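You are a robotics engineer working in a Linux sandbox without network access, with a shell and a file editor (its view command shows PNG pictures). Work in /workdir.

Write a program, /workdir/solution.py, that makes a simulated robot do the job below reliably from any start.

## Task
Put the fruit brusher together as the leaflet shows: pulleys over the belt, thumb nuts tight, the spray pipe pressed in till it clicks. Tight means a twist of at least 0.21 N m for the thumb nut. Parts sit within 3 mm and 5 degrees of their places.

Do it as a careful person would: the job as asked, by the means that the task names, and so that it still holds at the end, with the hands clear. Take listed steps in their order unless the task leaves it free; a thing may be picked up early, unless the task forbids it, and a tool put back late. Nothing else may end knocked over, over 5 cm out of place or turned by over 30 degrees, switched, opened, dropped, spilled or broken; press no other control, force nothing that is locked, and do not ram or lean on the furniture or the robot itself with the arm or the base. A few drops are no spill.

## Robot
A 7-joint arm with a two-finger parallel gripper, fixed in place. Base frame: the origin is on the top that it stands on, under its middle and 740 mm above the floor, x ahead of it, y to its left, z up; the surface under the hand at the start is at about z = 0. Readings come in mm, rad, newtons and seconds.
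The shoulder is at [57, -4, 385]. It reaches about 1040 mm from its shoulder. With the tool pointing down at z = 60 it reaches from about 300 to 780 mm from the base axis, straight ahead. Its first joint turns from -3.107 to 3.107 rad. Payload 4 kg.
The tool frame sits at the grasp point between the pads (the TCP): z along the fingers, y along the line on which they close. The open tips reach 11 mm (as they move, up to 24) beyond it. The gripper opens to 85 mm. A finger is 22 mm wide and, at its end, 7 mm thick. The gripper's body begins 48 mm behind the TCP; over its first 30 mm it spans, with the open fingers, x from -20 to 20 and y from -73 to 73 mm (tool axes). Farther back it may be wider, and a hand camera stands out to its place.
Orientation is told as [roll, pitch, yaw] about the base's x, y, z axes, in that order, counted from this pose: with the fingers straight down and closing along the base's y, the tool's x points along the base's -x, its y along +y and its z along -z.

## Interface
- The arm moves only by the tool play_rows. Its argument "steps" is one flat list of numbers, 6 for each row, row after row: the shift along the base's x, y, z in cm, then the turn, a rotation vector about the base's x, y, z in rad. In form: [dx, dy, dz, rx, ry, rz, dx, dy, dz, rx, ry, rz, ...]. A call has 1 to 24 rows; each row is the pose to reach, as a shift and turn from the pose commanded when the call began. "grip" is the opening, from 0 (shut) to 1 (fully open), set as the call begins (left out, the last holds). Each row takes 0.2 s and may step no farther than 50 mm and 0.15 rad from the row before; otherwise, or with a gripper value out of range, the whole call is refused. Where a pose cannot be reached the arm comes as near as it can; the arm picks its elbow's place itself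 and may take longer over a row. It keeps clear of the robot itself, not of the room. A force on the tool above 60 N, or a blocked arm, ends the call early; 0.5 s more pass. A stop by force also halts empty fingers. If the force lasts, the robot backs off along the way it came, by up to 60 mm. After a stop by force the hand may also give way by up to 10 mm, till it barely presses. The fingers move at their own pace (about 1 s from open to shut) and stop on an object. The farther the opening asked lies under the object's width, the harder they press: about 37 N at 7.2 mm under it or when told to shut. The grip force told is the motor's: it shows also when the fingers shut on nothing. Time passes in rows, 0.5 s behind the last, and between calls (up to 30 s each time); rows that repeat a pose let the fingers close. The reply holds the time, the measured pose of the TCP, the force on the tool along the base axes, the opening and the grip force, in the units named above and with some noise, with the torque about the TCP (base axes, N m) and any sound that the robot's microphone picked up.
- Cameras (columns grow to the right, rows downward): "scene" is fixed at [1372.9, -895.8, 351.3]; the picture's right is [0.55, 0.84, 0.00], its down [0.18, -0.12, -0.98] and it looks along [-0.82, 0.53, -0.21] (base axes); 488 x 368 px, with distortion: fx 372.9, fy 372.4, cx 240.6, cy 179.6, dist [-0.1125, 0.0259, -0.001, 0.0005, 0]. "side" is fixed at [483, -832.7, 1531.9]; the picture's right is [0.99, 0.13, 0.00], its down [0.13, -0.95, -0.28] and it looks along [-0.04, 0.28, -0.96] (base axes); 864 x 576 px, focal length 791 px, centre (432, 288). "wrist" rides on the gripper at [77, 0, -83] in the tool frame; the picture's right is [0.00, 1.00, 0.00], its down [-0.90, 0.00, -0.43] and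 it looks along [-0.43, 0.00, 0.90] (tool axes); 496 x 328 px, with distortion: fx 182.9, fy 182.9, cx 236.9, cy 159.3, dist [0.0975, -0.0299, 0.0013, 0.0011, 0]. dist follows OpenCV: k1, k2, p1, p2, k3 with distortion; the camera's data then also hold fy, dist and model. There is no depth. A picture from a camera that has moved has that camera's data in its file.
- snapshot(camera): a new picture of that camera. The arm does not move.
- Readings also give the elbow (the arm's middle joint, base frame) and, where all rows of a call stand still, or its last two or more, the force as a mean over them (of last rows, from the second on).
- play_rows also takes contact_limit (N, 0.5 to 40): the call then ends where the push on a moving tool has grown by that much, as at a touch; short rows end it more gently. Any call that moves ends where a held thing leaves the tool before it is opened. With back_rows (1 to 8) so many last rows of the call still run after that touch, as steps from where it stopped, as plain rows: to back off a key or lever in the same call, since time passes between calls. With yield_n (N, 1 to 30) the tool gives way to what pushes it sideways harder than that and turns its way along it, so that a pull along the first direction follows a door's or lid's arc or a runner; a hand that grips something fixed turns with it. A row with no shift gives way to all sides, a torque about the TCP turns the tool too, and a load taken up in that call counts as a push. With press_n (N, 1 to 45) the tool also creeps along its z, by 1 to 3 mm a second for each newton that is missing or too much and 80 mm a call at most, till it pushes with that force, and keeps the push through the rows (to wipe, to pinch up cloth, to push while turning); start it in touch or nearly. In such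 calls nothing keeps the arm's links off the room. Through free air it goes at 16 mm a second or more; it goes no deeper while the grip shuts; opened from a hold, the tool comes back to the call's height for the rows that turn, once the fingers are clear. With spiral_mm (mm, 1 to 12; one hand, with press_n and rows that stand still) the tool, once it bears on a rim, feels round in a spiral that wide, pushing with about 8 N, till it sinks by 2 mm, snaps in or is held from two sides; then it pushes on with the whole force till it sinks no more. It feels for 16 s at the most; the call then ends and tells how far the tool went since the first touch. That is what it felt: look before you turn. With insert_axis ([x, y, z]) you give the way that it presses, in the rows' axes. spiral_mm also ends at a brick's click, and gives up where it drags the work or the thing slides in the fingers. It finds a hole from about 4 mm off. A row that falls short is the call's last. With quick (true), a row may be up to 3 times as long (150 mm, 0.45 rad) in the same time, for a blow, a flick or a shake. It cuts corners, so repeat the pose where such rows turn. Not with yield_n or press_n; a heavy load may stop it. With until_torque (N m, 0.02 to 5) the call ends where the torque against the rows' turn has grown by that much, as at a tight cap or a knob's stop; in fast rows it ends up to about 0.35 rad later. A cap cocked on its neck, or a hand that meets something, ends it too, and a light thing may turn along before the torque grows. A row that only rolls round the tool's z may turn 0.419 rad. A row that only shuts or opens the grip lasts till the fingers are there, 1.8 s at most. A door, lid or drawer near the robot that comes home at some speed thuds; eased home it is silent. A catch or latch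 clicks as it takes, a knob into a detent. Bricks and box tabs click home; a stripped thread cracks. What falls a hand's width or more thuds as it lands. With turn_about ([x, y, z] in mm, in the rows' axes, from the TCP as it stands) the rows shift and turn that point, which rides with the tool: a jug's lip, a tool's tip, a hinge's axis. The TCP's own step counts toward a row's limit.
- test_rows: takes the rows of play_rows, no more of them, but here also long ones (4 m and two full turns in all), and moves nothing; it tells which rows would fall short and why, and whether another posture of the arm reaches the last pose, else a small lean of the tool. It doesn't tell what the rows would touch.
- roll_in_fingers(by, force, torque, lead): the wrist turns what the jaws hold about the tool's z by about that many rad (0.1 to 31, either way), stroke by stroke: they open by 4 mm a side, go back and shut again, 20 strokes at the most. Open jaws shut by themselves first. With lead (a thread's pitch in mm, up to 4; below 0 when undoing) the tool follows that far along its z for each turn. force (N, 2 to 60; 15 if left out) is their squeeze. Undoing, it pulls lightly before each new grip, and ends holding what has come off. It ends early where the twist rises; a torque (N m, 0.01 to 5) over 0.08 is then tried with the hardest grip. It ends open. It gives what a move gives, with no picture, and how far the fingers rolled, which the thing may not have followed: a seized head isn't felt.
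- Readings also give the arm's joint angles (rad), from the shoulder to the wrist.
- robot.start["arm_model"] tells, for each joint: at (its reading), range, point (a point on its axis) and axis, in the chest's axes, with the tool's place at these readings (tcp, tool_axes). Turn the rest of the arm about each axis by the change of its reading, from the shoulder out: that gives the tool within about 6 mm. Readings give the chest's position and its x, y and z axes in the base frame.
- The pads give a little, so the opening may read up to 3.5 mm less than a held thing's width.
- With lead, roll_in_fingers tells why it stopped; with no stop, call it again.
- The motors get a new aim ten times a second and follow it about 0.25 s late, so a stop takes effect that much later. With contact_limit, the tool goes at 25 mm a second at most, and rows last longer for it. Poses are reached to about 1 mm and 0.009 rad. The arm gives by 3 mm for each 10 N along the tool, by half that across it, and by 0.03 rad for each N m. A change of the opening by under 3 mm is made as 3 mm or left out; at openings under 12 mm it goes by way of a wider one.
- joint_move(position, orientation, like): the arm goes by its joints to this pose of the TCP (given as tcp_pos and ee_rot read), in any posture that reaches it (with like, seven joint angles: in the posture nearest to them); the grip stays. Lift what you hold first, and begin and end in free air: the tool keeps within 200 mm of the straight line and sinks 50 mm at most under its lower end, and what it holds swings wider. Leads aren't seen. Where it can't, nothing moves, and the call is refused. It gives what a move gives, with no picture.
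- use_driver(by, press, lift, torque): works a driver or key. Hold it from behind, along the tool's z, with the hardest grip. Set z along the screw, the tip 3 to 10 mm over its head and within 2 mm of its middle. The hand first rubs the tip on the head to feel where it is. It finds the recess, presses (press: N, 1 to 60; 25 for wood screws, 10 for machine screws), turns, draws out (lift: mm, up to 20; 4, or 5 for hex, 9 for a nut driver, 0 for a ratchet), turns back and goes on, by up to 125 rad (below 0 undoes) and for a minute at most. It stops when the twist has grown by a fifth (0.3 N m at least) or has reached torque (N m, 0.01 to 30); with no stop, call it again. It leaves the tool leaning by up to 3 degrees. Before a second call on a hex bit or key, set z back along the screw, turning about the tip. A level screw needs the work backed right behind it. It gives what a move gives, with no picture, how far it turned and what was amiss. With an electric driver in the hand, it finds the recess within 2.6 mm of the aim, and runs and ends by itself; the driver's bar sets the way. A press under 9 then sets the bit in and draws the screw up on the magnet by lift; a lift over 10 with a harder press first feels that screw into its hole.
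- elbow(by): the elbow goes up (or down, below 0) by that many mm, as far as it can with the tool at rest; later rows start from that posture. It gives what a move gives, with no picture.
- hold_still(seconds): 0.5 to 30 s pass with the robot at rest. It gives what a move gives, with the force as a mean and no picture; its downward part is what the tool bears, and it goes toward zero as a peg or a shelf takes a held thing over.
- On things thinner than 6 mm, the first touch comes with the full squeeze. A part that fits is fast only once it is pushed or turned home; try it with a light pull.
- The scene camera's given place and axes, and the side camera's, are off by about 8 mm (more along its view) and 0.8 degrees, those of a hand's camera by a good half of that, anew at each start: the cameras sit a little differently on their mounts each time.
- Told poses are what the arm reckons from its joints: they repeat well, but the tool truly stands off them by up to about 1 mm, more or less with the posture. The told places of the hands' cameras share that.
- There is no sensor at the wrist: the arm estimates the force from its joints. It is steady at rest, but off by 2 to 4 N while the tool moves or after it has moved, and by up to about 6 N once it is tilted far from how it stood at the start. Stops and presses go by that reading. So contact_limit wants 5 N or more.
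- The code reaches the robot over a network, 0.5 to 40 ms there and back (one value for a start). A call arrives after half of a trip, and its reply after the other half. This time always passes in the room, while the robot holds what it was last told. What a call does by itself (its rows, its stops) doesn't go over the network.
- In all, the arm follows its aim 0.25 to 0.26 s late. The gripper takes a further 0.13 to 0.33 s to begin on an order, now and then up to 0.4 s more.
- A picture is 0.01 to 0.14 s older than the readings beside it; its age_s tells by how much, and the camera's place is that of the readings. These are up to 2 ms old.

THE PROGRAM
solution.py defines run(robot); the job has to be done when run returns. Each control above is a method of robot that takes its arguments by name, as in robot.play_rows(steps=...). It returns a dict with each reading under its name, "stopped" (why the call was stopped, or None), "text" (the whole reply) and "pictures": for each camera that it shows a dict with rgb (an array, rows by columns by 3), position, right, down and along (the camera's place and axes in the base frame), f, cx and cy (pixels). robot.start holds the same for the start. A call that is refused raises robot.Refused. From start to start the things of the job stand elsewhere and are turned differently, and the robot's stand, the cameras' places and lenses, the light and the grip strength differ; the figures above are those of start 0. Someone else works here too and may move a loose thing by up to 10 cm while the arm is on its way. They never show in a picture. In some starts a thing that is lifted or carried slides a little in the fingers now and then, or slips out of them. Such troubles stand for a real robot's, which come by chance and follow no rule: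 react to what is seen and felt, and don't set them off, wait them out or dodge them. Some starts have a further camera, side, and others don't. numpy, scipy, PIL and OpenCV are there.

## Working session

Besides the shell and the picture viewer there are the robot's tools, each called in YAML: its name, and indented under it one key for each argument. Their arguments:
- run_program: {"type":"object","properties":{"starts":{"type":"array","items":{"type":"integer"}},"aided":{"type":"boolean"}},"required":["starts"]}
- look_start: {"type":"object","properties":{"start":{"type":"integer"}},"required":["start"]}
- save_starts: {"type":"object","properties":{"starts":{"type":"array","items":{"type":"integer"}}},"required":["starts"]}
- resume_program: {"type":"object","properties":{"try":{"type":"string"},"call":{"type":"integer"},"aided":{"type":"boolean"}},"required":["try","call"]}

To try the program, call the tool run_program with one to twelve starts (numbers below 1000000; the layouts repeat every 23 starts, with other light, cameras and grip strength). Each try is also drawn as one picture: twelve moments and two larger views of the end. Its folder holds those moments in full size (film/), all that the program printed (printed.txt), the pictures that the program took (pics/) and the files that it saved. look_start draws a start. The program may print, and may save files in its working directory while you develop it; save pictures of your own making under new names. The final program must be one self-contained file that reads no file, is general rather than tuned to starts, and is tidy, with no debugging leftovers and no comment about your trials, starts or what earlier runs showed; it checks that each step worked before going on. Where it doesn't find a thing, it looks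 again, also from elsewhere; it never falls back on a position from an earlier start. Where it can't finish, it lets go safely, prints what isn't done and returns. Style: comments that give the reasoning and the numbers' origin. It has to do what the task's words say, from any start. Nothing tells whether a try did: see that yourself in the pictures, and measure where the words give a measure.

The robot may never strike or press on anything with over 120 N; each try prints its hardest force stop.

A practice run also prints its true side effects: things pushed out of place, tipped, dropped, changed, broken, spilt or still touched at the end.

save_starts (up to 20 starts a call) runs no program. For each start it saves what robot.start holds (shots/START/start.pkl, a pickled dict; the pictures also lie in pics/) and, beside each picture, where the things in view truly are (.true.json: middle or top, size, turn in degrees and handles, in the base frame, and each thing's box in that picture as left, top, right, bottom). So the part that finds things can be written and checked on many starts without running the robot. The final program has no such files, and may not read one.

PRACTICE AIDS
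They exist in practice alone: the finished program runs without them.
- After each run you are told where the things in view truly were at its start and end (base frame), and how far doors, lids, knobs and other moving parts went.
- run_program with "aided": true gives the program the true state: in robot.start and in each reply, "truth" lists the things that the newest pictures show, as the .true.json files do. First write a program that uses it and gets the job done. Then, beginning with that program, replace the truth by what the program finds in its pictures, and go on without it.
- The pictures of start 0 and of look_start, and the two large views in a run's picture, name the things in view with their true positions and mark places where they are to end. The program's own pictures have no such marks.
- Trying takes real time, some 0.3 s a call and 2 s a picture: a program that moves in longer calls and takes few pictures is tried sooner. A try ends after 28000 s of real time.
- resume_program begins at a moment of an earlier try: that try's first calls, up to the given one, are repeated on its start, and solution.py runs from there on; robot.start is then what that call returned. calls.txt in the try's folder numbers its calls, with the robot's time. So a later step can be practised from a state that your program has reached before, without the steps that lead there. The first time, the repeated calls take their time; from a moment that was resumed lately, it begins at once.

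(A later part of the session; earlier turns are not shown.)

View /workdir/v/a.png

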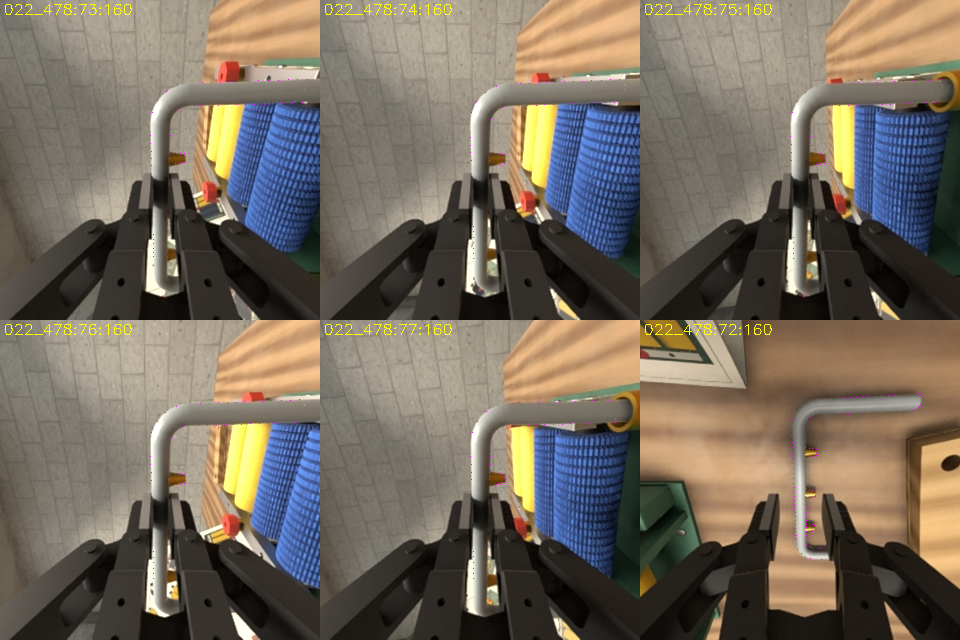

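```bash
cd /workdir; wc -l src/*; cat src/h_job.py
```

```text
   203 src/a_geometry.py
   231 src/b_arm.py
   224 src/c_camera.py
   327 src/d_shapes.py
   310 src/e_finding.py
   291 src/f_planning.py
   248 src/g_workshop.py
   582 src/h_job.py
  2416 total


# ------------------------------------------------------------------------------ the job

PITCH = 1.25   # of the studs' M8 thread
TIGHT = 0.4    # 0.21 is asked for; the wrist's estimate of a twist is only good to about 0.15
FASTENED = (NUT, PIPE)
MOST_MOVES = 5  # off the frame, two quarter turns to right it, nearer, and one to spare
NO_PLAN = 100  # the cost of a part that has to be fetched first: more than that of any grasp


class Job(Workshop):
    """Fits the parts, one after the other."""

    def __init__(self, robot):
        super().__init__(robot)
        self.held = None   # the grasp, while a part is in the fingers
        self.lost = []     # the shapes that have to be looked for
        self.misses = []   # tool poses at which a grip has failed
        self.detour = []   # the places that the pipe's stand has been slid away from
        self.doubts = []   # what was done, but could not be confirmed
        self.fast = False  # whether the last part taken was then screwed tight or clicked in

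    def planner(self, thing):
        return Planner(self.arm.kinematics, thing, self.scenery(thing), self.holders)

    def lose(self, thing):
        self.forget(thing)
        self.lost.append(thing.shape)
        self.held = None

    # Choosing

    def untried(self, thing):
        return [grasp for grasp in grasps(thing)
                if not any(within(grasp.tool, miss, 8, 10 * DEG) for miss in self.misses)]

    def plan_fit(self, thing, seats, steepest):
        """A grasp, the path to it, the goal, and the one of these (shape, seat) pairs it is for."""
        handling = thing.handling
        own = [seat for shape, seat in seats if shape is thing.shape]
        goals = [(0, raised(self.frame @ seat @ twin, handling.drop))
                 for seat in own for twin in handling.twins]
        fitting = [grasp for grasp in self.untried(thing)
                   if grasp.fitting and grasp.slant < steepest]
        if thing.perched:  # a tilted part is best taken with the hand tilted alike
            fitting.sort(key=lambda grasp: grasp.cost + (grasp.slant / 0.5) ** 2)
        plan = self.planner(thing).plan(self.arm.aim, self.arm.joints, fitting, lambda _: goals,
                                        handling.entry - handling.drop + PEEK)
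        return plan and (*plan, min(own, key=lambda seat: apart(self.frame @ seat, plan[2])[0]))

    def plan_fetch(self, thing, candidates):
        """The same for a move to a better place to take it from, which has no seat.

        A block or nut that has fallen over is stood up on the way, if any grasp allows of that.
        """
        plan_for = functools.partial(self.planner(thing).plan, self.arm.aim, self.arm.joints)
        toppled = thing.shape in (BLOCK, NUT) and thing.place[2, 2] < 0.7
        righting = [grasp for grasp in candidates if toppled and grasp.righted() is not None]
        plan = (plan_for(righting, lambda g: self.resting_goals(g, g.righted(), 0), PEEK)
                or plan_for(candidates, lambda g: self.resting_goals(g, g.resting(), 50), PEEK))
        return plan and (*plan, None)

    def choose(self, seats):
        """The next move, or None.  The nearest parts go first, which clears the way to the rest.

        A part that cannot be taken the way it has to go in is first set down in a better place;
        so is one that has fallen onto other things, as it is hard to tell there which way is up.
        Only the pipe leaves no doubt about that.
        """
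        loose = self.loose(*(shape for shape, _ in seats))
        plans = itertools.chain(
            (self.plan_fit(thing, seats, thing.handling.steepest) for thing in loose
             if not thing.perched or thing.shape is PIPE),
            (self.plan_fetch(thing, self.untried(thing)) for thing in loose
             if thing.moves < MOST_MOVES and not (thing.shape is PIPE and thing.stored)),
            (self.plan_fit(thing, seats, math.pi) for thing in loose))
        return next(filter(None, plans), None)

    def choose_neighbour(self, shapes):
        """A move that takes a loose part of another shape away from one of these, or None."""
        plans = (self.plan_fetch(other, self.untried(other))
                 for thing in self.loose(*shapes) for other in self.loose(*COUNTS)
                 if other.shape not in shapes and other.shape is not PIPE and other.moves < 2
                 and np.linalg.norm(other.middle - thing.middle) < 130)
        return next(filter(None, plans), None)

    def resting_goals(self, grasp, axes, least):
        """(cost, pose) pairs for setting the part down on free table within easy reach.

        It lies with these axes but for a turn about the vertical, at `least` this far away.
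        """
        thing, shape = grasp.thing, grasp.thing.shape
        others = Solids(self.scenery(thing) + self.holders)
        here = polar(pose(thing.middle, DOWN))[0]
        # To right a part the hand has to lean every way, which it can only do nearer in.
        far = 480 if shape in (BLOCK, NUT) and axes[2, 2] < 0.7 else 660
        goals = []
        if shape is PIPE and self.stand is not None:
            goals += [(-5, self.stand @ twin) for twin in thing.handling.twins]
        for x, y in itertools.product(range(-450, 451, 30), range(-240, 181, 30)):
            spot = apply(self.frame, (x, y, 0))
            bearing, radius = polar(pose(spot, DOWN))[:2]
            distance = np.linalg.norm((spot - thing.middle)[:2])
            # An upright hand reaches the table from 240 to 730 out.
            if (distance < least or not 330 < radius < 710 or inset(self.table, [spot]) < 45
                    or others.clearance(np.array([spot + 3 * Z, spot + 60 * Z]), 60) < 40):
                continue
            for swivel in np.arange(-90, 91, 30) * DEG:
                goal = pose(spot, rot(Z * (bearing - here + swivel)) @ axes) @ pose(-shape.middle)
                goal = raised(goal, -apply(goal, shape.points)[:, 2].min())
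                room = others.clearance(apply(goal, shape.points[::3]), 45)
                if room > 22 and inset(self.table, apply(goal, shape.points[[0, -1]])) > 15:
                    cost = distance / 400 + (45 - room) / 12 + max(0, radius - far) / 40
                    goals.append((cost, goal))
        return goals

    # Taking and setting down

    def take(self, grasp, path):
        """Go to the part, look at it again from close by, and grip it."""
        arm, thing = self.arm, grasp.thing
        arm.grip(grasp.opening)
        arm.follow(path)
        planned = thing.place
        if not self.relocate(thing, [self.look()], 10):
            self.lose(thing)
            raise Setback(f"a {thing.shape.name} is not where it was")
        if not within(planned, thing.place, 5, 6 * DEG):
            raise Setback(f"a {thing.shape.name} lies otherwise than planned")
        arm.go(backed(grasp.tool, BACK - 15))
        touched = arm.feel(straight(arm.aim, grasp.tool, 5), 12)
        if not touched:
            arm.grip(0)
        # The pads give by up to 3.5; a part gripped askew may stay on its corners.
        if touched or not -3.6 < arm.width - grasp.width < (16 if grasp.askew else 3.5):
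            self.misses.append(grasp.tool)
            self.lose(thing)
            arm.grip(grasp.opening)
            arm.go(backed(grasp.tool, BACK), 20)
            raise Setback(f"the fingers missed a {thing.shape.name}")
        grasp.close()
        self.held, self.fast = grasp, False

    def lift(self):
        """Lift the held part.  If it is caught, it goes back the way it came and is let go."""
        arm, thing = self.arm, self.held.thing
        corners = [arm.aim] + self.held.lift
        way = corners[:1] + [tool for a, b in zip(corners, corners[1:])
                             for tool in straight(a, b, 5)]
        if arm.feel(way[1:], 20):
            reached = np.argmin([apart(tool, arm.tool)[0] for tool in way])
            arm.feel(way[reached::-1], 20)
            self.misses.append(way[0])
            self.let_go()
            self.lose(thing)
            raise Setback(f"a {thing.shape.name} is caught")

    def carry(self, goal, height):
        grasp = self.held
        path = self.planner(grasp.thing).carry(grasp, self.arm.aim, self.arm.joints, goal, height)
        if path is None:
            raise NoWay(f"there is no way to carry a {grasp.thing.shape.name}")
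        self.arm.follow(path)
        if self.arm.width < grasp.width - 5:
            raise Dropped(f"a {grasp.thing.shape.name} has slipped out")

    def let_go(self):
        """Take the load off the fingers, open them a little, and back off along them."""
        arm, grasp = self.arm, self.held
        arm.aim = arm.aim if apart(arm.aim, arm.tool)[0] < 1 else arm.tool
        grasp.thing.place = arm.tool @ inverse(grasp.grip)
        self.held = None
        arm.grip(max(arm.width, grasp.width) + RELEASE)
        arm.follow([backed(arm.aim, distance) for distance in (8, 16, 25, 40, BACK)])

    def set_down(self, goal):
        """Lower the held part till the table or its stand bears it, let go, and see how it lies."""
        arm, grasp = self.arm, self.held
        if grasp.thing.shape is PIPE and goal[2, 2] > 0.9:
            self.insert(goal)
        else:
            self.carry(goal, PEEK)
            self.follow_slip(self.look())
            # Where the hand has room for that, it makes up for a slip.
            if self.planner(grasp.thing).can_put(grasp, goal):
                arm.go(raised(goal @ grasp.grip, PEEK), 10)
            arm.feel(straight(arm.aim, raised(arm.aim, -PEEK - 1.5), 2.5), 7)
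        self.let_go()
        grasp.thing.place = goal
        if not self.relocate(grasp.thing, [self.look()], 14):
            self.lose(grasp.thing)

    # Making room

    def make_room(self, shapes):
        """Slide the pipe's stand aside, if that is what keeps the hand from a part."""
        for pipe, thing in itertools.product(self.loose(PIPE), self.loose(*shapes)):
            if thing is pipe or not pipe.stored or thing.moves >= MOST_MOVES or self.detour[2:]:
                continue
            home = pipe.place
            with self.stand_at(pipe, raised(home, -1000)):  # out of everything's way
                others = Solids(self.scenery() + self.holders)
                takeable = filter(self.planner(thing).can_take, self.untried(thing))
                wanted = list(itertools.islice(takeable, 12))
                if not self.plan_fetch(thing, wanted):
                    continue
            hands = [np.concatenate([apply(tool, hand_points(grasp.opening)) for tool in
                                     (grasp.tool, grasp.lift[-1], backed(grasp.tool, BACK + 30))])
                     for grasp in wanted]
            for place in itertools.islice(stand_places(home, others, self.table), 200):
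                there = Solids(moved(place, PIPE.room + PIPE_STAND))
                freed = [grasp for grasp, hand in zip(wanted, hands) if there.clearance(hand) > 15]
                with self.stand_at(pipe, place):
                    helps = freed and self.plan_fetch(thing, freed)
                plan = helps and self.planner(pipe).plan_slide(self.arm.aim, self.arm.joints, place)
                if plan:
                    self.detour.append(home)
                    self.slide(*plan, place)
                    return True
        return False

    @contextlib.contextmanager
    def stand_at(self, pipe, place):
        """Suppose for a while that the pipe and its stand are at this place."""
        home, pipe.place, self.stand = pipe.place, place, place
        try:
            yield
        finally:
            pipe.place = self.stand = home

    def slide(self, grasp, path, goal):
        """Slide the stand by the pipe that is in it.  That takes 3 N, so 10 N are a touch."""
        pipe = grasp.thing
        note("slide", pipe.place, goal)
        self.take(grasp, path)
        try:
            self.arm.feel([raised(place @ grasp.grip, 1)
                           for place in straight(pipe.place, pipe.twin(goal), 5, 0.04)], 10)
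        finally:
            self.let_go()
        if not self.relocate(pipe, [self.look()], 10):
            self.lose(pipe)

    def slide_back(self):
        """Take the stand back by one leg of its detour.  True once it is home."""
        if not self.detour:
            return True
        for pipe in self.loose(PIPE):
            goal = pipe.twin(self.detour[-1])
            if pipe.is_at(goal, 8, 5 * DEG):
                self.detour.pop()
                return not self.detour
            plan = self.planner(pipe).plan_slide(self.arm.aim, self.arm.joints, goal)
            if plan is None:
                self.rest()
                raise NoWay("there is no way to slide the pipe's stand back")
            self.slide(*plan, goal)
        return False

    # Putting in

    def follow_slip(self, view, suspect=False):
        """The held part's pose in this view.  If it has slid in the fingers, the grasp follows."""
        grasp = self.held
        shape, expected = grasp.thing.shape, view.tool @ inverse(grasp.grip)
        pads = view.tool @ shift(0, 0, finger_tip(grasp.width) - 8)
        # Flat pads fix a part but for a slide along them and a turn about the jaws' axis.
        # The pipe can also swivel about its crossbar.
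        roll, swivels = 0.003, [0]
        if shape is PIPE:
            roll, swivels = 0.02, np.arange(-9, 10, 1.5)
            pads[:3, 0], pads[:3, 2] = expected[:3, 1], np.cross(expected[:3, 1], pads[:3, 1])
            pads[:3, :3] = orthonormal(pads[:3, :3])
        count = max(len(view.edges(shape, expected)[0]), 25)

        def merit(place):
            """How well the edges bear a pose out, less a price for the slip that it needs.

            A pose that hides most of the part behind the fingers must not win by its few edges.
            """
            match = Match(view, shape, place, None, 1.5)
            distance, angle = apart(place @ inverse(expected) @ pads, pads)
            price = 0.1 * ((distance / 12) ** 2 + (angle / (20 * DEG)) ** 2)
            return match.merit / max(match.count, count) - price

        def slid_by(middle, span):
            turned = [pads @ turn(Y, (middle + angle) * DEG) @ turn(X, swivel * DEG) @ inverse(pads)
                      @ expected for angle in range(-8, 9, 2) for swivel in swivels]
            start = search([view], shape, turned, span, plane=(pads[:3, 0], pads[:3, 2]))
            return fit([view], shape, start, (3, 0.8, 3, 2 * roll, 0.05, 0.004), about=pads)[0]

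        seen, _ = fit([view], shape, expected, (0.8, 0.8, 0.6, roll, 0.01, 0.004), about=pads)
        slid = max(itertools.starmap(slid_by, ((0, 4), (0, 9), (-16, 9), (16, 9))), key=merit)
        # A brush's rings can pass for its end, so the case for a slip has to be a clearer one.
        margin = 0.02 if suspect else 0.15 if shape is BRUSH else 0.07
        note("held", grasp, expected, seen, merit(seen), slid, merit(slid), view, merit(slid) > merit(seen) + margin)
        if merit(slid) < merit(seen) + margin:
            return seen
        grasp.grip = inverse(slid) @ view.tool
        return slid

    def frame_in(self, view, thing, place):
        """The frame's pose as this view has it, best near a part that is at this place."""
        others = Solids(self.parts(thing) + moved(place, thing.shape.room))
        frame, share = fit([view], FRAME, self.frame, (1.5, 1.5, 1.5, 0.004, 0.004, 0.005), others,
                           about=pose(place[:3, 3], self.frame[:3, :3]))
        note("frame", frame, share, view, others, self.frame)
        return frame if share > LIKELY else self.frame

    def measure(self, goal, suspect):
        """The tool's pose that brings the held part to the goal, from one picture of both.

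        What errs in the camera's pose errs alike for the part and the frame, and drops out.
        """
        view = self.look()
        seen = self.follow_slip(view, suspect)
        frame = self.frame_in(view, self.held.thing, seen)
        return frame @ inverse(self.frame) @ goal @ inverse(seen) @ view.tool

    def insert(self, goal):
        """Lower the held part to its goal; where it catches, feel round, then measure anew."""
        arm, thing = self.arm, self.held.thing
        entry = thing.handling.entry - thing.handling.drop
        self.carry(goal, entry + PEEK)
        for attempt in range(3):
            put = self.measure(goal, attempt > 0)
            if not within(raised(put, entry + PEEK), arm.aim, 4, 3 * DEG):
                # After a slip the hand needs another pose, and another look from there.
                if not self.planner(thing).can_put(self.held, goal):
                    raise Setback(f"a {thing.shape.name} has slid too far in the fingers")
                arm.go(raised(put, entry + PEEK), 10)
                put = self.measure(goal, attempt > 0)
            arm.go(raised(put, entry + 5), 10)
            # Short rows where it may catch; the last 1.5 mm make sure that it is down.
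            heights = [*np.arange(entry + 3, entry - 4, -2), *np.arange(entry - 7, 2, -4), 1, -1.5]
            arm.feel([raised(put, height) for height in heights], 12)
            note("insert", thing, attempt, arm.tool[:3, 3] - put[:3, 3], arm.reply)
            # The pipe's catches hold it up by a few mm till it is pressed.
            highest = put[2, 3] + (7 if thing.shape is PIPE else 3)
            if arm.tool[2, 3] > highest:
                arm.press(12, spiral_mm=3.5)
                note("spiral", thing, attempt, arm.tool[:3, 3] - put[:3, 3], arm.reply)
            # Legs that are in the sockets meet a stop there; beside them they would go on down.
            if thing.shape is PIPE and arm.tool[2, 3] < highest:
                arm.press(15)
                note("press", 15, arm.tool[:3, 3] - put[:3, 3], arm.reply["wrist_force"])
            if put[2, 3] - 9 < arm.tool[2, 3] < highest:
                return put
            arm.go(raised(arm.aim, put[2, 3] + entry + PEEK - arm.aim[2, 3]), 10)
        raise Setback(f"a {thing.shape.name} does not go in")

    def sits(self, thing, seat, view):
        """Whether the view shows the part within the task's 3 mm and 5 degrees of its seat."""
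        shape, others = thing.shape, Solids(self.scenery(thing))
        seat = self.frame_in(view, thing, self.frame @ seat) @ seat
        if shape is NUT:  # it may have come to rest at any turn
            turned = [seat @ turn(Z, angle * DEG) for angle in range(0, 45, 3)]
            seat = pose(seat[:3, 3], search([view], shape, turned, 2, others)[:3, :3])
        place, share = fit([view], shape, seat, (1, 1, 2, 0.02, 0.02, 0.02), others)
        note("inspect", thing, seat, place, share, view, others)
        return share > LIKELY and within(place, seat, 3, 5 * DEG)

    def confirm(self, thing, seat):
        """Look at a part that was let go in its seat, from other sides too if need be."""
        views = itertools.chain([self.look()], (
            view for twist in (0, 90, -90)
            for view in self.look_at(thing.middle, 200, twist=twist * DEG, outward=25 * DEG)))
        return any(self.sits(thing, seat, view) for view in views)

    def screw(self, put):
        """Turn the held nut down its stud.  True if it came to a stop at the torque asked for."""
        arm, grasp = self.arm, self.held
        self.held = None
        # The wrist has to turn about the stud's own axis, whatever the grip was like.
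        nut = put @ inverse(grasp.grip)
        upright_hand = pose(apply(nut, (0, 0, 9 + finger_tip(grasp.width))),
                            rot(Z * yaw_of(arm.aim[:3, :3] @ DOWN)) @ DOWN)
        if not within(upright_hand, put, 1.5, 1.5 * DEG):
            arm.aim = arm.tool
            arm.grip(grasp.width + 2 * RELEASE)
            arm.go(upright_hand, 5)
        # Six turns take it down; twice that is allowed for a thread that is slow to take.
        tight = any(arm.roll(25, lead=PITCH, torque=TIGHT) for _ in range(3))
        note("screw", arm.tool, arm.reply)
        note("twist", self, grasp)
        arm.grip(grasp.width + 2 * RELEASE)
        arm.go(backed(arm.aim, BACK), 15)
        return tight

    def click(self):
        """Press the held pipe in, harder and harder.  True if it clicked in and stayed in."""
        arm = self.arm
        # At about 30 N the pipe begins to slide in the fingers.
        for force in (21, 27, 33):
            if "snap" not in arm.heard:
                arm.press(force)
                note("press", force, arm.tool[:3, 3], arm.reply["wrist_force"])
        self.let_go()
        return arm.heard.rfind("snap") > arm.heard.rfind("pop")

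    def put_in(self, goal, seat):
        """Put the held part into its seat, make it fast if it needs that, and check it."""
        thing, shape = self.held.thing, self.held.thing.shape
        self.arm.heard = ""
        put = self.insert(goal)
        if shape in FASTENED:
            self.fast = self.screw(put) if shape is NUT else self.click()
        else:
            self.let_go()
        thing.place = self.frame @ seat
        slack = shape in FASTENED and not self.fast
        if slack or not self.confirm(thing, seat):
            # If it turns up it is fitted anew; if it doesn't, it can only be in the seat.
            self.forget(thing)
            self.hunt(shape)
            if not self.missing(shape):
                raise Setback(f"a {shape.name} does not sit right")
            self.things.append(thing)
            self.doubts.append(f"a {shape.name} was not {'made fast' if slack else 'seen to sit'}")
        thing.fitted = True

    def fit_one(self, seats):
        """Make one move toward filling one of these (shape, seat) pairs.  Gives it once filled."""
        shapes = {shape for shape, _ in seats}
        # A part that was lost may have turned up in its seat.  There a nut has any turn.
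        for shape, seat in seats:
            for thing in self.loose(shape) if self.fast or shape not in FASTENED else []:
                if thing.is_at(self.frame @ seat, 3, 25 * DEG):
                    thing.fitted = True
                    return [seat]
        plan = self.choose(seats)
        if plan is None:
            self.rest()
            plan = self.choose(seats)
        if plan is None and self.make_room(shapes):
            return None
        plan = plan or self.choose_neighbour(shapes)
        if plan is None:
            self.misses = []
            self.things = [thing for thing in self.things if thing not in self.loose(*shapes)]
            self.lost += shapes
            raise NoWay(f"no {seats[0][0].name} can be found and reached")
        grasp, path, goal, seat = plan
        note("plan", grasp, goal, seat, self.arm)
        self.take(grasp, path)
        self.lift()
        if seat is None:
            grasp.thing.moves += 1
            self.set_down(goal)
            return None
        self.put_in(goal, seat)
        return [seat]

    # Going on after a setback

    def persist(self, step):
        """Call the step till it gives a result, with a new look after each setback."""
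        setbacks, dead_ends, trouble = 0, 0, "it takes too many moves"
        for _ in range(25):
            try:
                while self.lost:
                    self.hunt(self.lost.pop())
                # The arm's own choice of elbow drifts, and winds the third joint up.
                if abs(self.arm.joints[2]) > 1.0:
                    self.rest()
                result = step()
                if result:
                    return result
            except Setback as setback:
                note("setback", setback, self.arm)
                setbacks, dead_ends = setbacks + 1, dead_ends + isinstance(setback, NoWay)
                trouble = str(setback)
                self.recover(setback)
                if setbacks == 12 or dead_ends == 4:
                    break
                if setbacks % 4 == 0:  # something may be there that isn't known
                    self.things = [thing for thing in self.things if thing.fitted]
                    self.lost = list(COUNTS)
        raise GiveUp(trouble)

    def recover(self, setback):
        """Count a fallen part as lost, or put a held one down, the pipe back into its stand."""
        arm, grasp = self.arm, self.held
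        if grasp is None:
            return
        thing, goals = grasp.thing, None
        while self.held is not None:
            thing.place = arm.tool @ inverse(grasp.grip)
            if isinstance(setback, Dropped) or arm.width < grasp.width - 5:
                self.lose(thing)
                return
            if goals is None:
                goals = self.resting_goals(grasp, grasp.resting(), 0)
                goals = self.planner(thing).best_goals(grasp, goals, 10)
            if not goals:
                raise GiveUp(f"a {thing.shape.name} could not be put down")
            try:
                self.set_down(goals.pop(0)[1])
            except Setback as again:
                setback = again

    # The leaflet's steps

    def fit_all(self, shape):
        seats = SEATS[shape]
        while seats:
            done, = self.persist(lambda: self.fit_one([(shape, seat) for seat in seats]))
            seats = [seat for seat in seats if seat is not done]
        self.persist(self.slide_back)

    def axle_options(self, filled):
        """For each seat that a roller may go to next, the cost of the handiest order from there.

        The fingers need one side of a roller free, so the row grows outward from its first.
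        In the rack, too, a neighbour can be in the way, so each order is planned through.
        """
        options = {}
        for k in {min(filled) - 1, max(filled) + 1} & {0, 1, 2, 3} if filled else range(4):
            plans = (self.plan_fit(thing, [(thing.shape, AXLES[k])], math.pi)
                     for thing in self.loose(self.order[k]))
            plan = next(filter(None, plans), None)
            options[k] = NO_PLAN * (4 - len(filled))
            if plan is not None:
                grasp, _, goal, _ = plan
                thing, home = grasp.thing, grasp.thing.place
                thing.place, thing.fitted = goal, True
                rest = min(self.axle_options(filled + [k]).values(), default=0)
                thing.place, thing.fitted = home, False
                options[k] = grasp.cost + strain(goal @ grasp.grip) + rest
        return options

    def next_axles(self, filled):
        """The best (shape, seat) pair; all that are next, if no roller can go in directly."""
        options = self.axle_options(filled)
        return [(self.order[k], AXLES[k]) for k in options if options[k] == min(options.values())]

    def fit_rollers(self):
        filled = []
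        while len(filled) < 4:
            done, = self.persist(lambda: self.fit_one(self.next_axles(filled)))
            filled += [k for k, seat in enumerate(AXLES) if seat is done]
        self.persist(self.slide_back)

    def assemble(self):
        self.survey()
        self.fit_all(BLOCK)
        self.fit_rollers()
        for shape in (BAR, NUT, PIPE):
            self.fit_all(shape)

    def leave(self):
        """Let go of what is held only where something bears it, tidy up, and clear the hand."""
        arm = self.arm
        if self.held is not None:
            with contextlib.suppress(Setback):
                arm.feel(straight(arm.aim, raised(arm.aim, -arm.aim[2, 3]), 5), 8)
            with contextlib.suppress(Setback):
                self.let_go()
        with contextlib.suppress(GiveUp):
            self.persist(self.slide_back)
        if self.frame is not None:
            self.rest()

    def report(self):
        left = [f"{shape.name} ({count - done} of {count})" for shape, count in COUNTS.items()
                for done in [sum(thing.shape is shape and thing.fitted for thing in self.things)]
                if done < count]
        lines = ["Not fitted: " + ", ".join(left)] * bool(left)
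        lines += ["Not done: the pipe's stand is not back in its place"] * bool(self.detour)
        lines += ["Unsure: " + doubt for doubt in self.doubts]
        return "\n".join(lines) or "The fruit brusher is put together."


def run(robot):
    job = Job(robot)
    try:
        job.assemble()
    except (GiveUp, Setback, robot.Refused) as trouble:
        print(f"Stopped: {trouble}")
    job.leave()
    print(job.report())
```

```bash
cd /workdir; cat src/g_workshop.py
```

```text
# ------------------------------------------------------------------------- the workshop

# Where to look, in the frame's own frame: a ring of places about 250 apart, which is half of
# what one picture covers, so that each part shows in several.
TABLE_AREA = (-640, 680), (-330, 330)
SURVEY = ((-200, 60), (-440, 60), (-440, -170), (-200, -190), (50, -190), (290, -170),
          (520, -150), (520, 90), (290, 110), (100, 150))


class Workshop:
    """Knows where everything is, and moves the camera to find out."""

    def __init__(self, robot):
        self.robot, self.arm = robot, Arm(robot)
        self.mount = np.eye(4)
        self.frame = self.leaflet = self.table = self.order = None
        self.things = []
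        self.racked = []    # the poses of rollers in the rack; it stays when they are gone
        self.stand = None   # the pose of the pipe in its stand, likewise
        self.lost_at = {}   # for each shape, where such a part last went missing
        self.spins = itertools.cycle((0, 45, -45))  # so that each hunt looks from other sides

    @property
    def holders(self):
        solids = [solid for place in self.racked for solid in moved(place, RACK)]
        return solids + ([] if self.stand is None else moved(self.stand, PIPE_STAND))

    def parts(self, *without):
        return [solid for thing in self.things if thing not in without
                for solid in moved(thing.place, thing.shape.room)]

    def scenery(self, *without):
        solids = STAND + self.parts(*without)
        for place, shape in ((self.frame, FRAME), (self.leaflet, LEAFLET)):
            if place is not None:
                solids += moved(place, shape.room)
        return solids

    def background(self, shape, *without):
        """What may hide a part of this shape.  A part's own holder overlaps it, so is left out."""
        return Solids(self.scenery(*without) + ([] if HANDLING[shape].holder else self.holders))

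    def loose(self, *shapes):
        """The parts of these shapes that are still to be fitted, the nearest first."""
        loose = [thing for thing in self.things if thing.shape in shapes and not thing.fitted]
        return sorted(loose, key=lambda thing: np.linalg.norm(thing.middle[:2] - SHOULDER[:2]))

    def missing(self, shape):
        return COUNTS[shape] - sum(thing.shape is shape for thing in self.things)

    # Looking

    def look(self):
        picture = self.robot.snapshot(camera="wrist")["pictures"]["wrist"]
        return View(picture, self.arm.tool, self.arm.width, self.mount)

    def travel(self, tools):
        """Take the empty hand to the first of these poses that it can get to, and can open at."""
        floor = 280 if self.leaflet is None else 110  # the leaflet is 265 high, the pipe 106
        obstacles, load = Solids(self.scenery() + self.holders + TABLE), Load(self.arm.width)
        for tool in tools:
            points = apply(tool, np.r_[load.all, hand_points(OPEN)])
            if obstacles.clearance(points) < ROOM or points[:, 2].min() < floor:
                continue
            way = route(self.arm.kinematics, self.arm.aim, self.arm.joints, tool, load, obstacles,
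                        floor)
            if way:
                with contextlib.suppress(Setback):
                    self.arm.follow(way[0])
                    return True
        return False

    def look_at(self, target, distance, **wishes):
        """A list with a view of the target; it is empty if the camera cannot get there."""
        if not self.travel(viewpoints(target, distance, **wishes)):
            return []
        if self.arm.width < OPEN - 5:
            self.arm.grip(OPEN)  # open fingers hide the least
        return [self.look()]

    def tour(self, distance, twist=0.0):
        return [view for x, y in SURVEY
                for view in self.look_at(apply(self.frame, (x, y, 0)), distance, twist=twist)]

    def rest(self):
        """Take the hand up clear of everything, and set the arm at ease there."""
        arm = self.arm
        bearing = polar(pose(self.frame[:3, 3], DOWN))[0]
        places = [from_polar([bearing, radius, 390, 0, 0, 0]) for radius in (480, 560, 400)]
        with contextlib.suppress(Setback):
            if not self.travel(places):
                arm.feel(straight(arm.aim, raised(backed(arm.aim, 50), 50), 5), 15)
                if not self.travel(places):
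                    return
            arm.ease_posture()

    def survey(self):
        """Find the frame, the leaflet, the table and the parts, and read the leaflet."""
        arm = self.arm
        arm.go(raised(arm.aim, max(0, 390 - arm.aim[2, 3])))
        if arm.joints[1] < 0 or abs(arm.joints[2]) > 1.3:
            with contextlib.suppress(Setback):
                arm.ease_posture()
        views = self.find_fixtures() + self.tour(320)
        fixed = Solids(STAND + moved(self.frame, FRAME.solids))
        self.leaflet, _ = fit(views, LEAFLET, search(views, LEAFLET, [self.leaflet], 20, fixed),
                              LEANING, fixed, (4, 3, 2))
        self.table = find_table(views, self.frame, Solids(self.scenery()))
        self.order = read_leaflet(views, self.leaflet, fixed)
        for distance, twist in itertools.product((300, 230, 380), (0, 90)):
            if self.order is None:
                closer = self.look_at(apply(self.leaflet, on_leaflet(156, 60)), distance,
                                      twist=twist * DEG)
                self.order = read_leaflet(closer, self.leaflet, fixed)
        if self.order is None:
            raise GiveUp("the order of the rollers could not be read")
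        self.take_stock(views)
        # A part that isn't known is also an obstacle that isn't known.
        if any(map(self.missing, COUNTS)):
            self.take_stock(views + self.tour(260, 90 * DEG))

    def find_fixtures(self):
        """Find the frame and the leaflet, and calibrate the camera.  Gives the views taken."""
        views = []
        for distance, bearing in itertools.product((470, 400), (0, -45, 45, -90, 90)):
            views += self.look_at(SHOULDER * X + 480 * rot(Z * bearing * DEG) @ X, distance)
            self.frame = find_frame(views[-3:])
            if self.frame is not None:
                break
        else:
            raise GiveUp("the frame was not found")
        for x, y in itertools.product((0, -150, 150), (130, 0)):
            views += self.look_at(apply(self.frame, (x, y, 0)), 450)
            self.calibrate(views, 3)
            self.leaflet = find_leaflet(views[-3:], self.frame)
            if self.leaflet is not None:
                break
        else:
            raise GiveUp("the leaflet was not found")
        # Views from well apart in turn and lean tell the mount's errors from the frame's.
        for spin in (0, 40, -40):
            for twist, outward, sideways in ((0, 35, 0), (130, 0, 15), (0, -10, 0), (-130, 0, -15)):
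                views += self.look_at(apply(self.frame, (0, 0, 40)), 250, twist=(twist + spin) * DEG,
                                      outward=outward * DEG, sideways=sideways * DEG)
            if self.calibrate(views, 5) > SURE:
                break
        return views

    def calibrate(self, views, passes):
        """Mend the mount and the frame's pose, by some 7 mm a pass.  Gives how well they fit."""
        near = best_views(views, apply(self.frame, (0, 0, 40)), 7)
        for _ in range(passes if near else 0):
            self.frame = fit_mount(near, FRAME, self.frame)
        return agreement(near, FRAME, self.frame)

    def take_stock(self, views, area=TABLE_AREA):
        """Add the missing parts that these views show.  What is unsure gets a closer look."""
        for shape in filter(self.missing, COUNTS):
            for place, share in find_parts(views, shape, self.frame, self.table, area,
                                           self.background(shape), self.missing(shape)):
                room = self.background(shape).clearance(apply(place, shape.core))
                if not self.missing(shape) or room < 0:
                    continue
                thing = Thing(shape, place)
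                self.things.append(thing)
                if share > SURE and place[2, 2] > 0.9:
                    self.mind_holder(thing)
                    continue
                closer = self.look_at(thing.middle, 240) + best_views(views, thing.middle, 1)
                if not closer or not self.relocate(thing, closer, 20):
                    self.things.remove(thing)

    def mind_holder(self, thing):
        """A stored part tells where its holder is."""
        if thing.stored and thing.shape is PIPE:
            self.stand = thing.place
        elif thing.stored:
            self.racked = [place for place in self.racked if apart(place, thing.place)[0] > 60]
            self.racked.append(thing.place)

    def relocate(self, thing, views, span):
        """Bring a loose part's pose up to date, if the views show it near where it was."""
        shape, others = thing.shape, self.background(thing.shape, thing)
        if thing.perched:
            place = search(views, shape, [thing.place], span, others)
            place, share = fit(views, shape, place, (2, 2, 2, 0.05, 0.05, 0.05), others)
        else:
            along = thing.place[:3, :3] @ shape.rests[0][0, :3]
            spot = on_ground(self.frame, upright(*thing.middle, math.atan2(along[1], along[0])))
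            place, share = locate(views, shape, spot, span, others, shape.rests)
        note("relocate", thing, place, share, views)
        if share < LIKELY:
            return False
        thing.place = thing.twin(place)
        self.mind_holder(thing)
        return True

    def add_perched(self, shape, near, views):
        """Add a missing part that these views show on or in other things near this place."""
        known = Solids(self.scenery() + self.holders + TABLE)
        alike = self.parts(*(thing for thing in self.things if thing.shape.colour != shape.colour))
        alike += STAND + moved(self.leaflet, LEAFLET.solids) + moved(self.frame, [BELT])
        vacant = [self.frame @ seat for seat in SEATS[shape] if all(
            apart(self.frame @ seat, thing.place)[0] > 12 for thing in self.things)]
        place, share = find_seated(views, shape, vacant, known)
        if share < SURE:
            place, share = settle(views, shape, colour_poses(views, shape, near, alike), known)
        note("perched", shape, place, share, views, near, self)
        thing = Thing(shape, place, perched=True)
        # With the part out of sight, the best fit may be one of its kind that is known already.
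        if share < POSSIBLE or any(np.linalg.norm(other.middle - thing.middle) < 12
                                   for other in self.things):
            return
        self.things.append(thing)
        if share < SURE:
            closer = [view for side in (-1, 1) for view in self.look_at(
                thing.middle, 210, twist=side * 50 * DEG, sideways=side * 15 * DEG)]
            thing.place, share = settle(closer + views[:1], shape, [place], known)
            note("perched", shape, thing.place, share, closer + views[:1], near, self)
            if share < LIKELY:
                self.things.remove(thing)

    def hunt(self, shape):
        """Look for the missing parts of a shape: where one was lost, then all over the table."""
        near, views = self.lost_at.get(shape), []
        spin = next(self.spins) if self.missing(shape) else 0
        for twist, outward, sideways in ((0, 5, 0), (100, 20, 10), (-100, -5, -15)):
            if near is not None and self.missing(shape):
                views += self.look_at(np.r_[near[:2], 40], 280, twist=(twist + spin) * DEG,
                                      outward=outward * DEG, sideways=sideways * DEG)
                x, y, _ = apply(inverse(self.frame), near)
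                if len(views) > 1:
                    self.take_stock(views, ((x - 300, x + 300), (y - 300, y + 300)))
        if len(views) > 1 and self.missing(shape):
            self.add_perched(shape, near, views)
        for distance, twist in ((320, 0), (260, 90)):
            if self.missing(shape):
                self.take_stock(self.tour(distance, (twist + spin) * DEG))

    def forget(self, thing):
        self.things.remove(thing)
        self.lost_at[thing.shape] = thing.middle


def note(*args):
    pass
```

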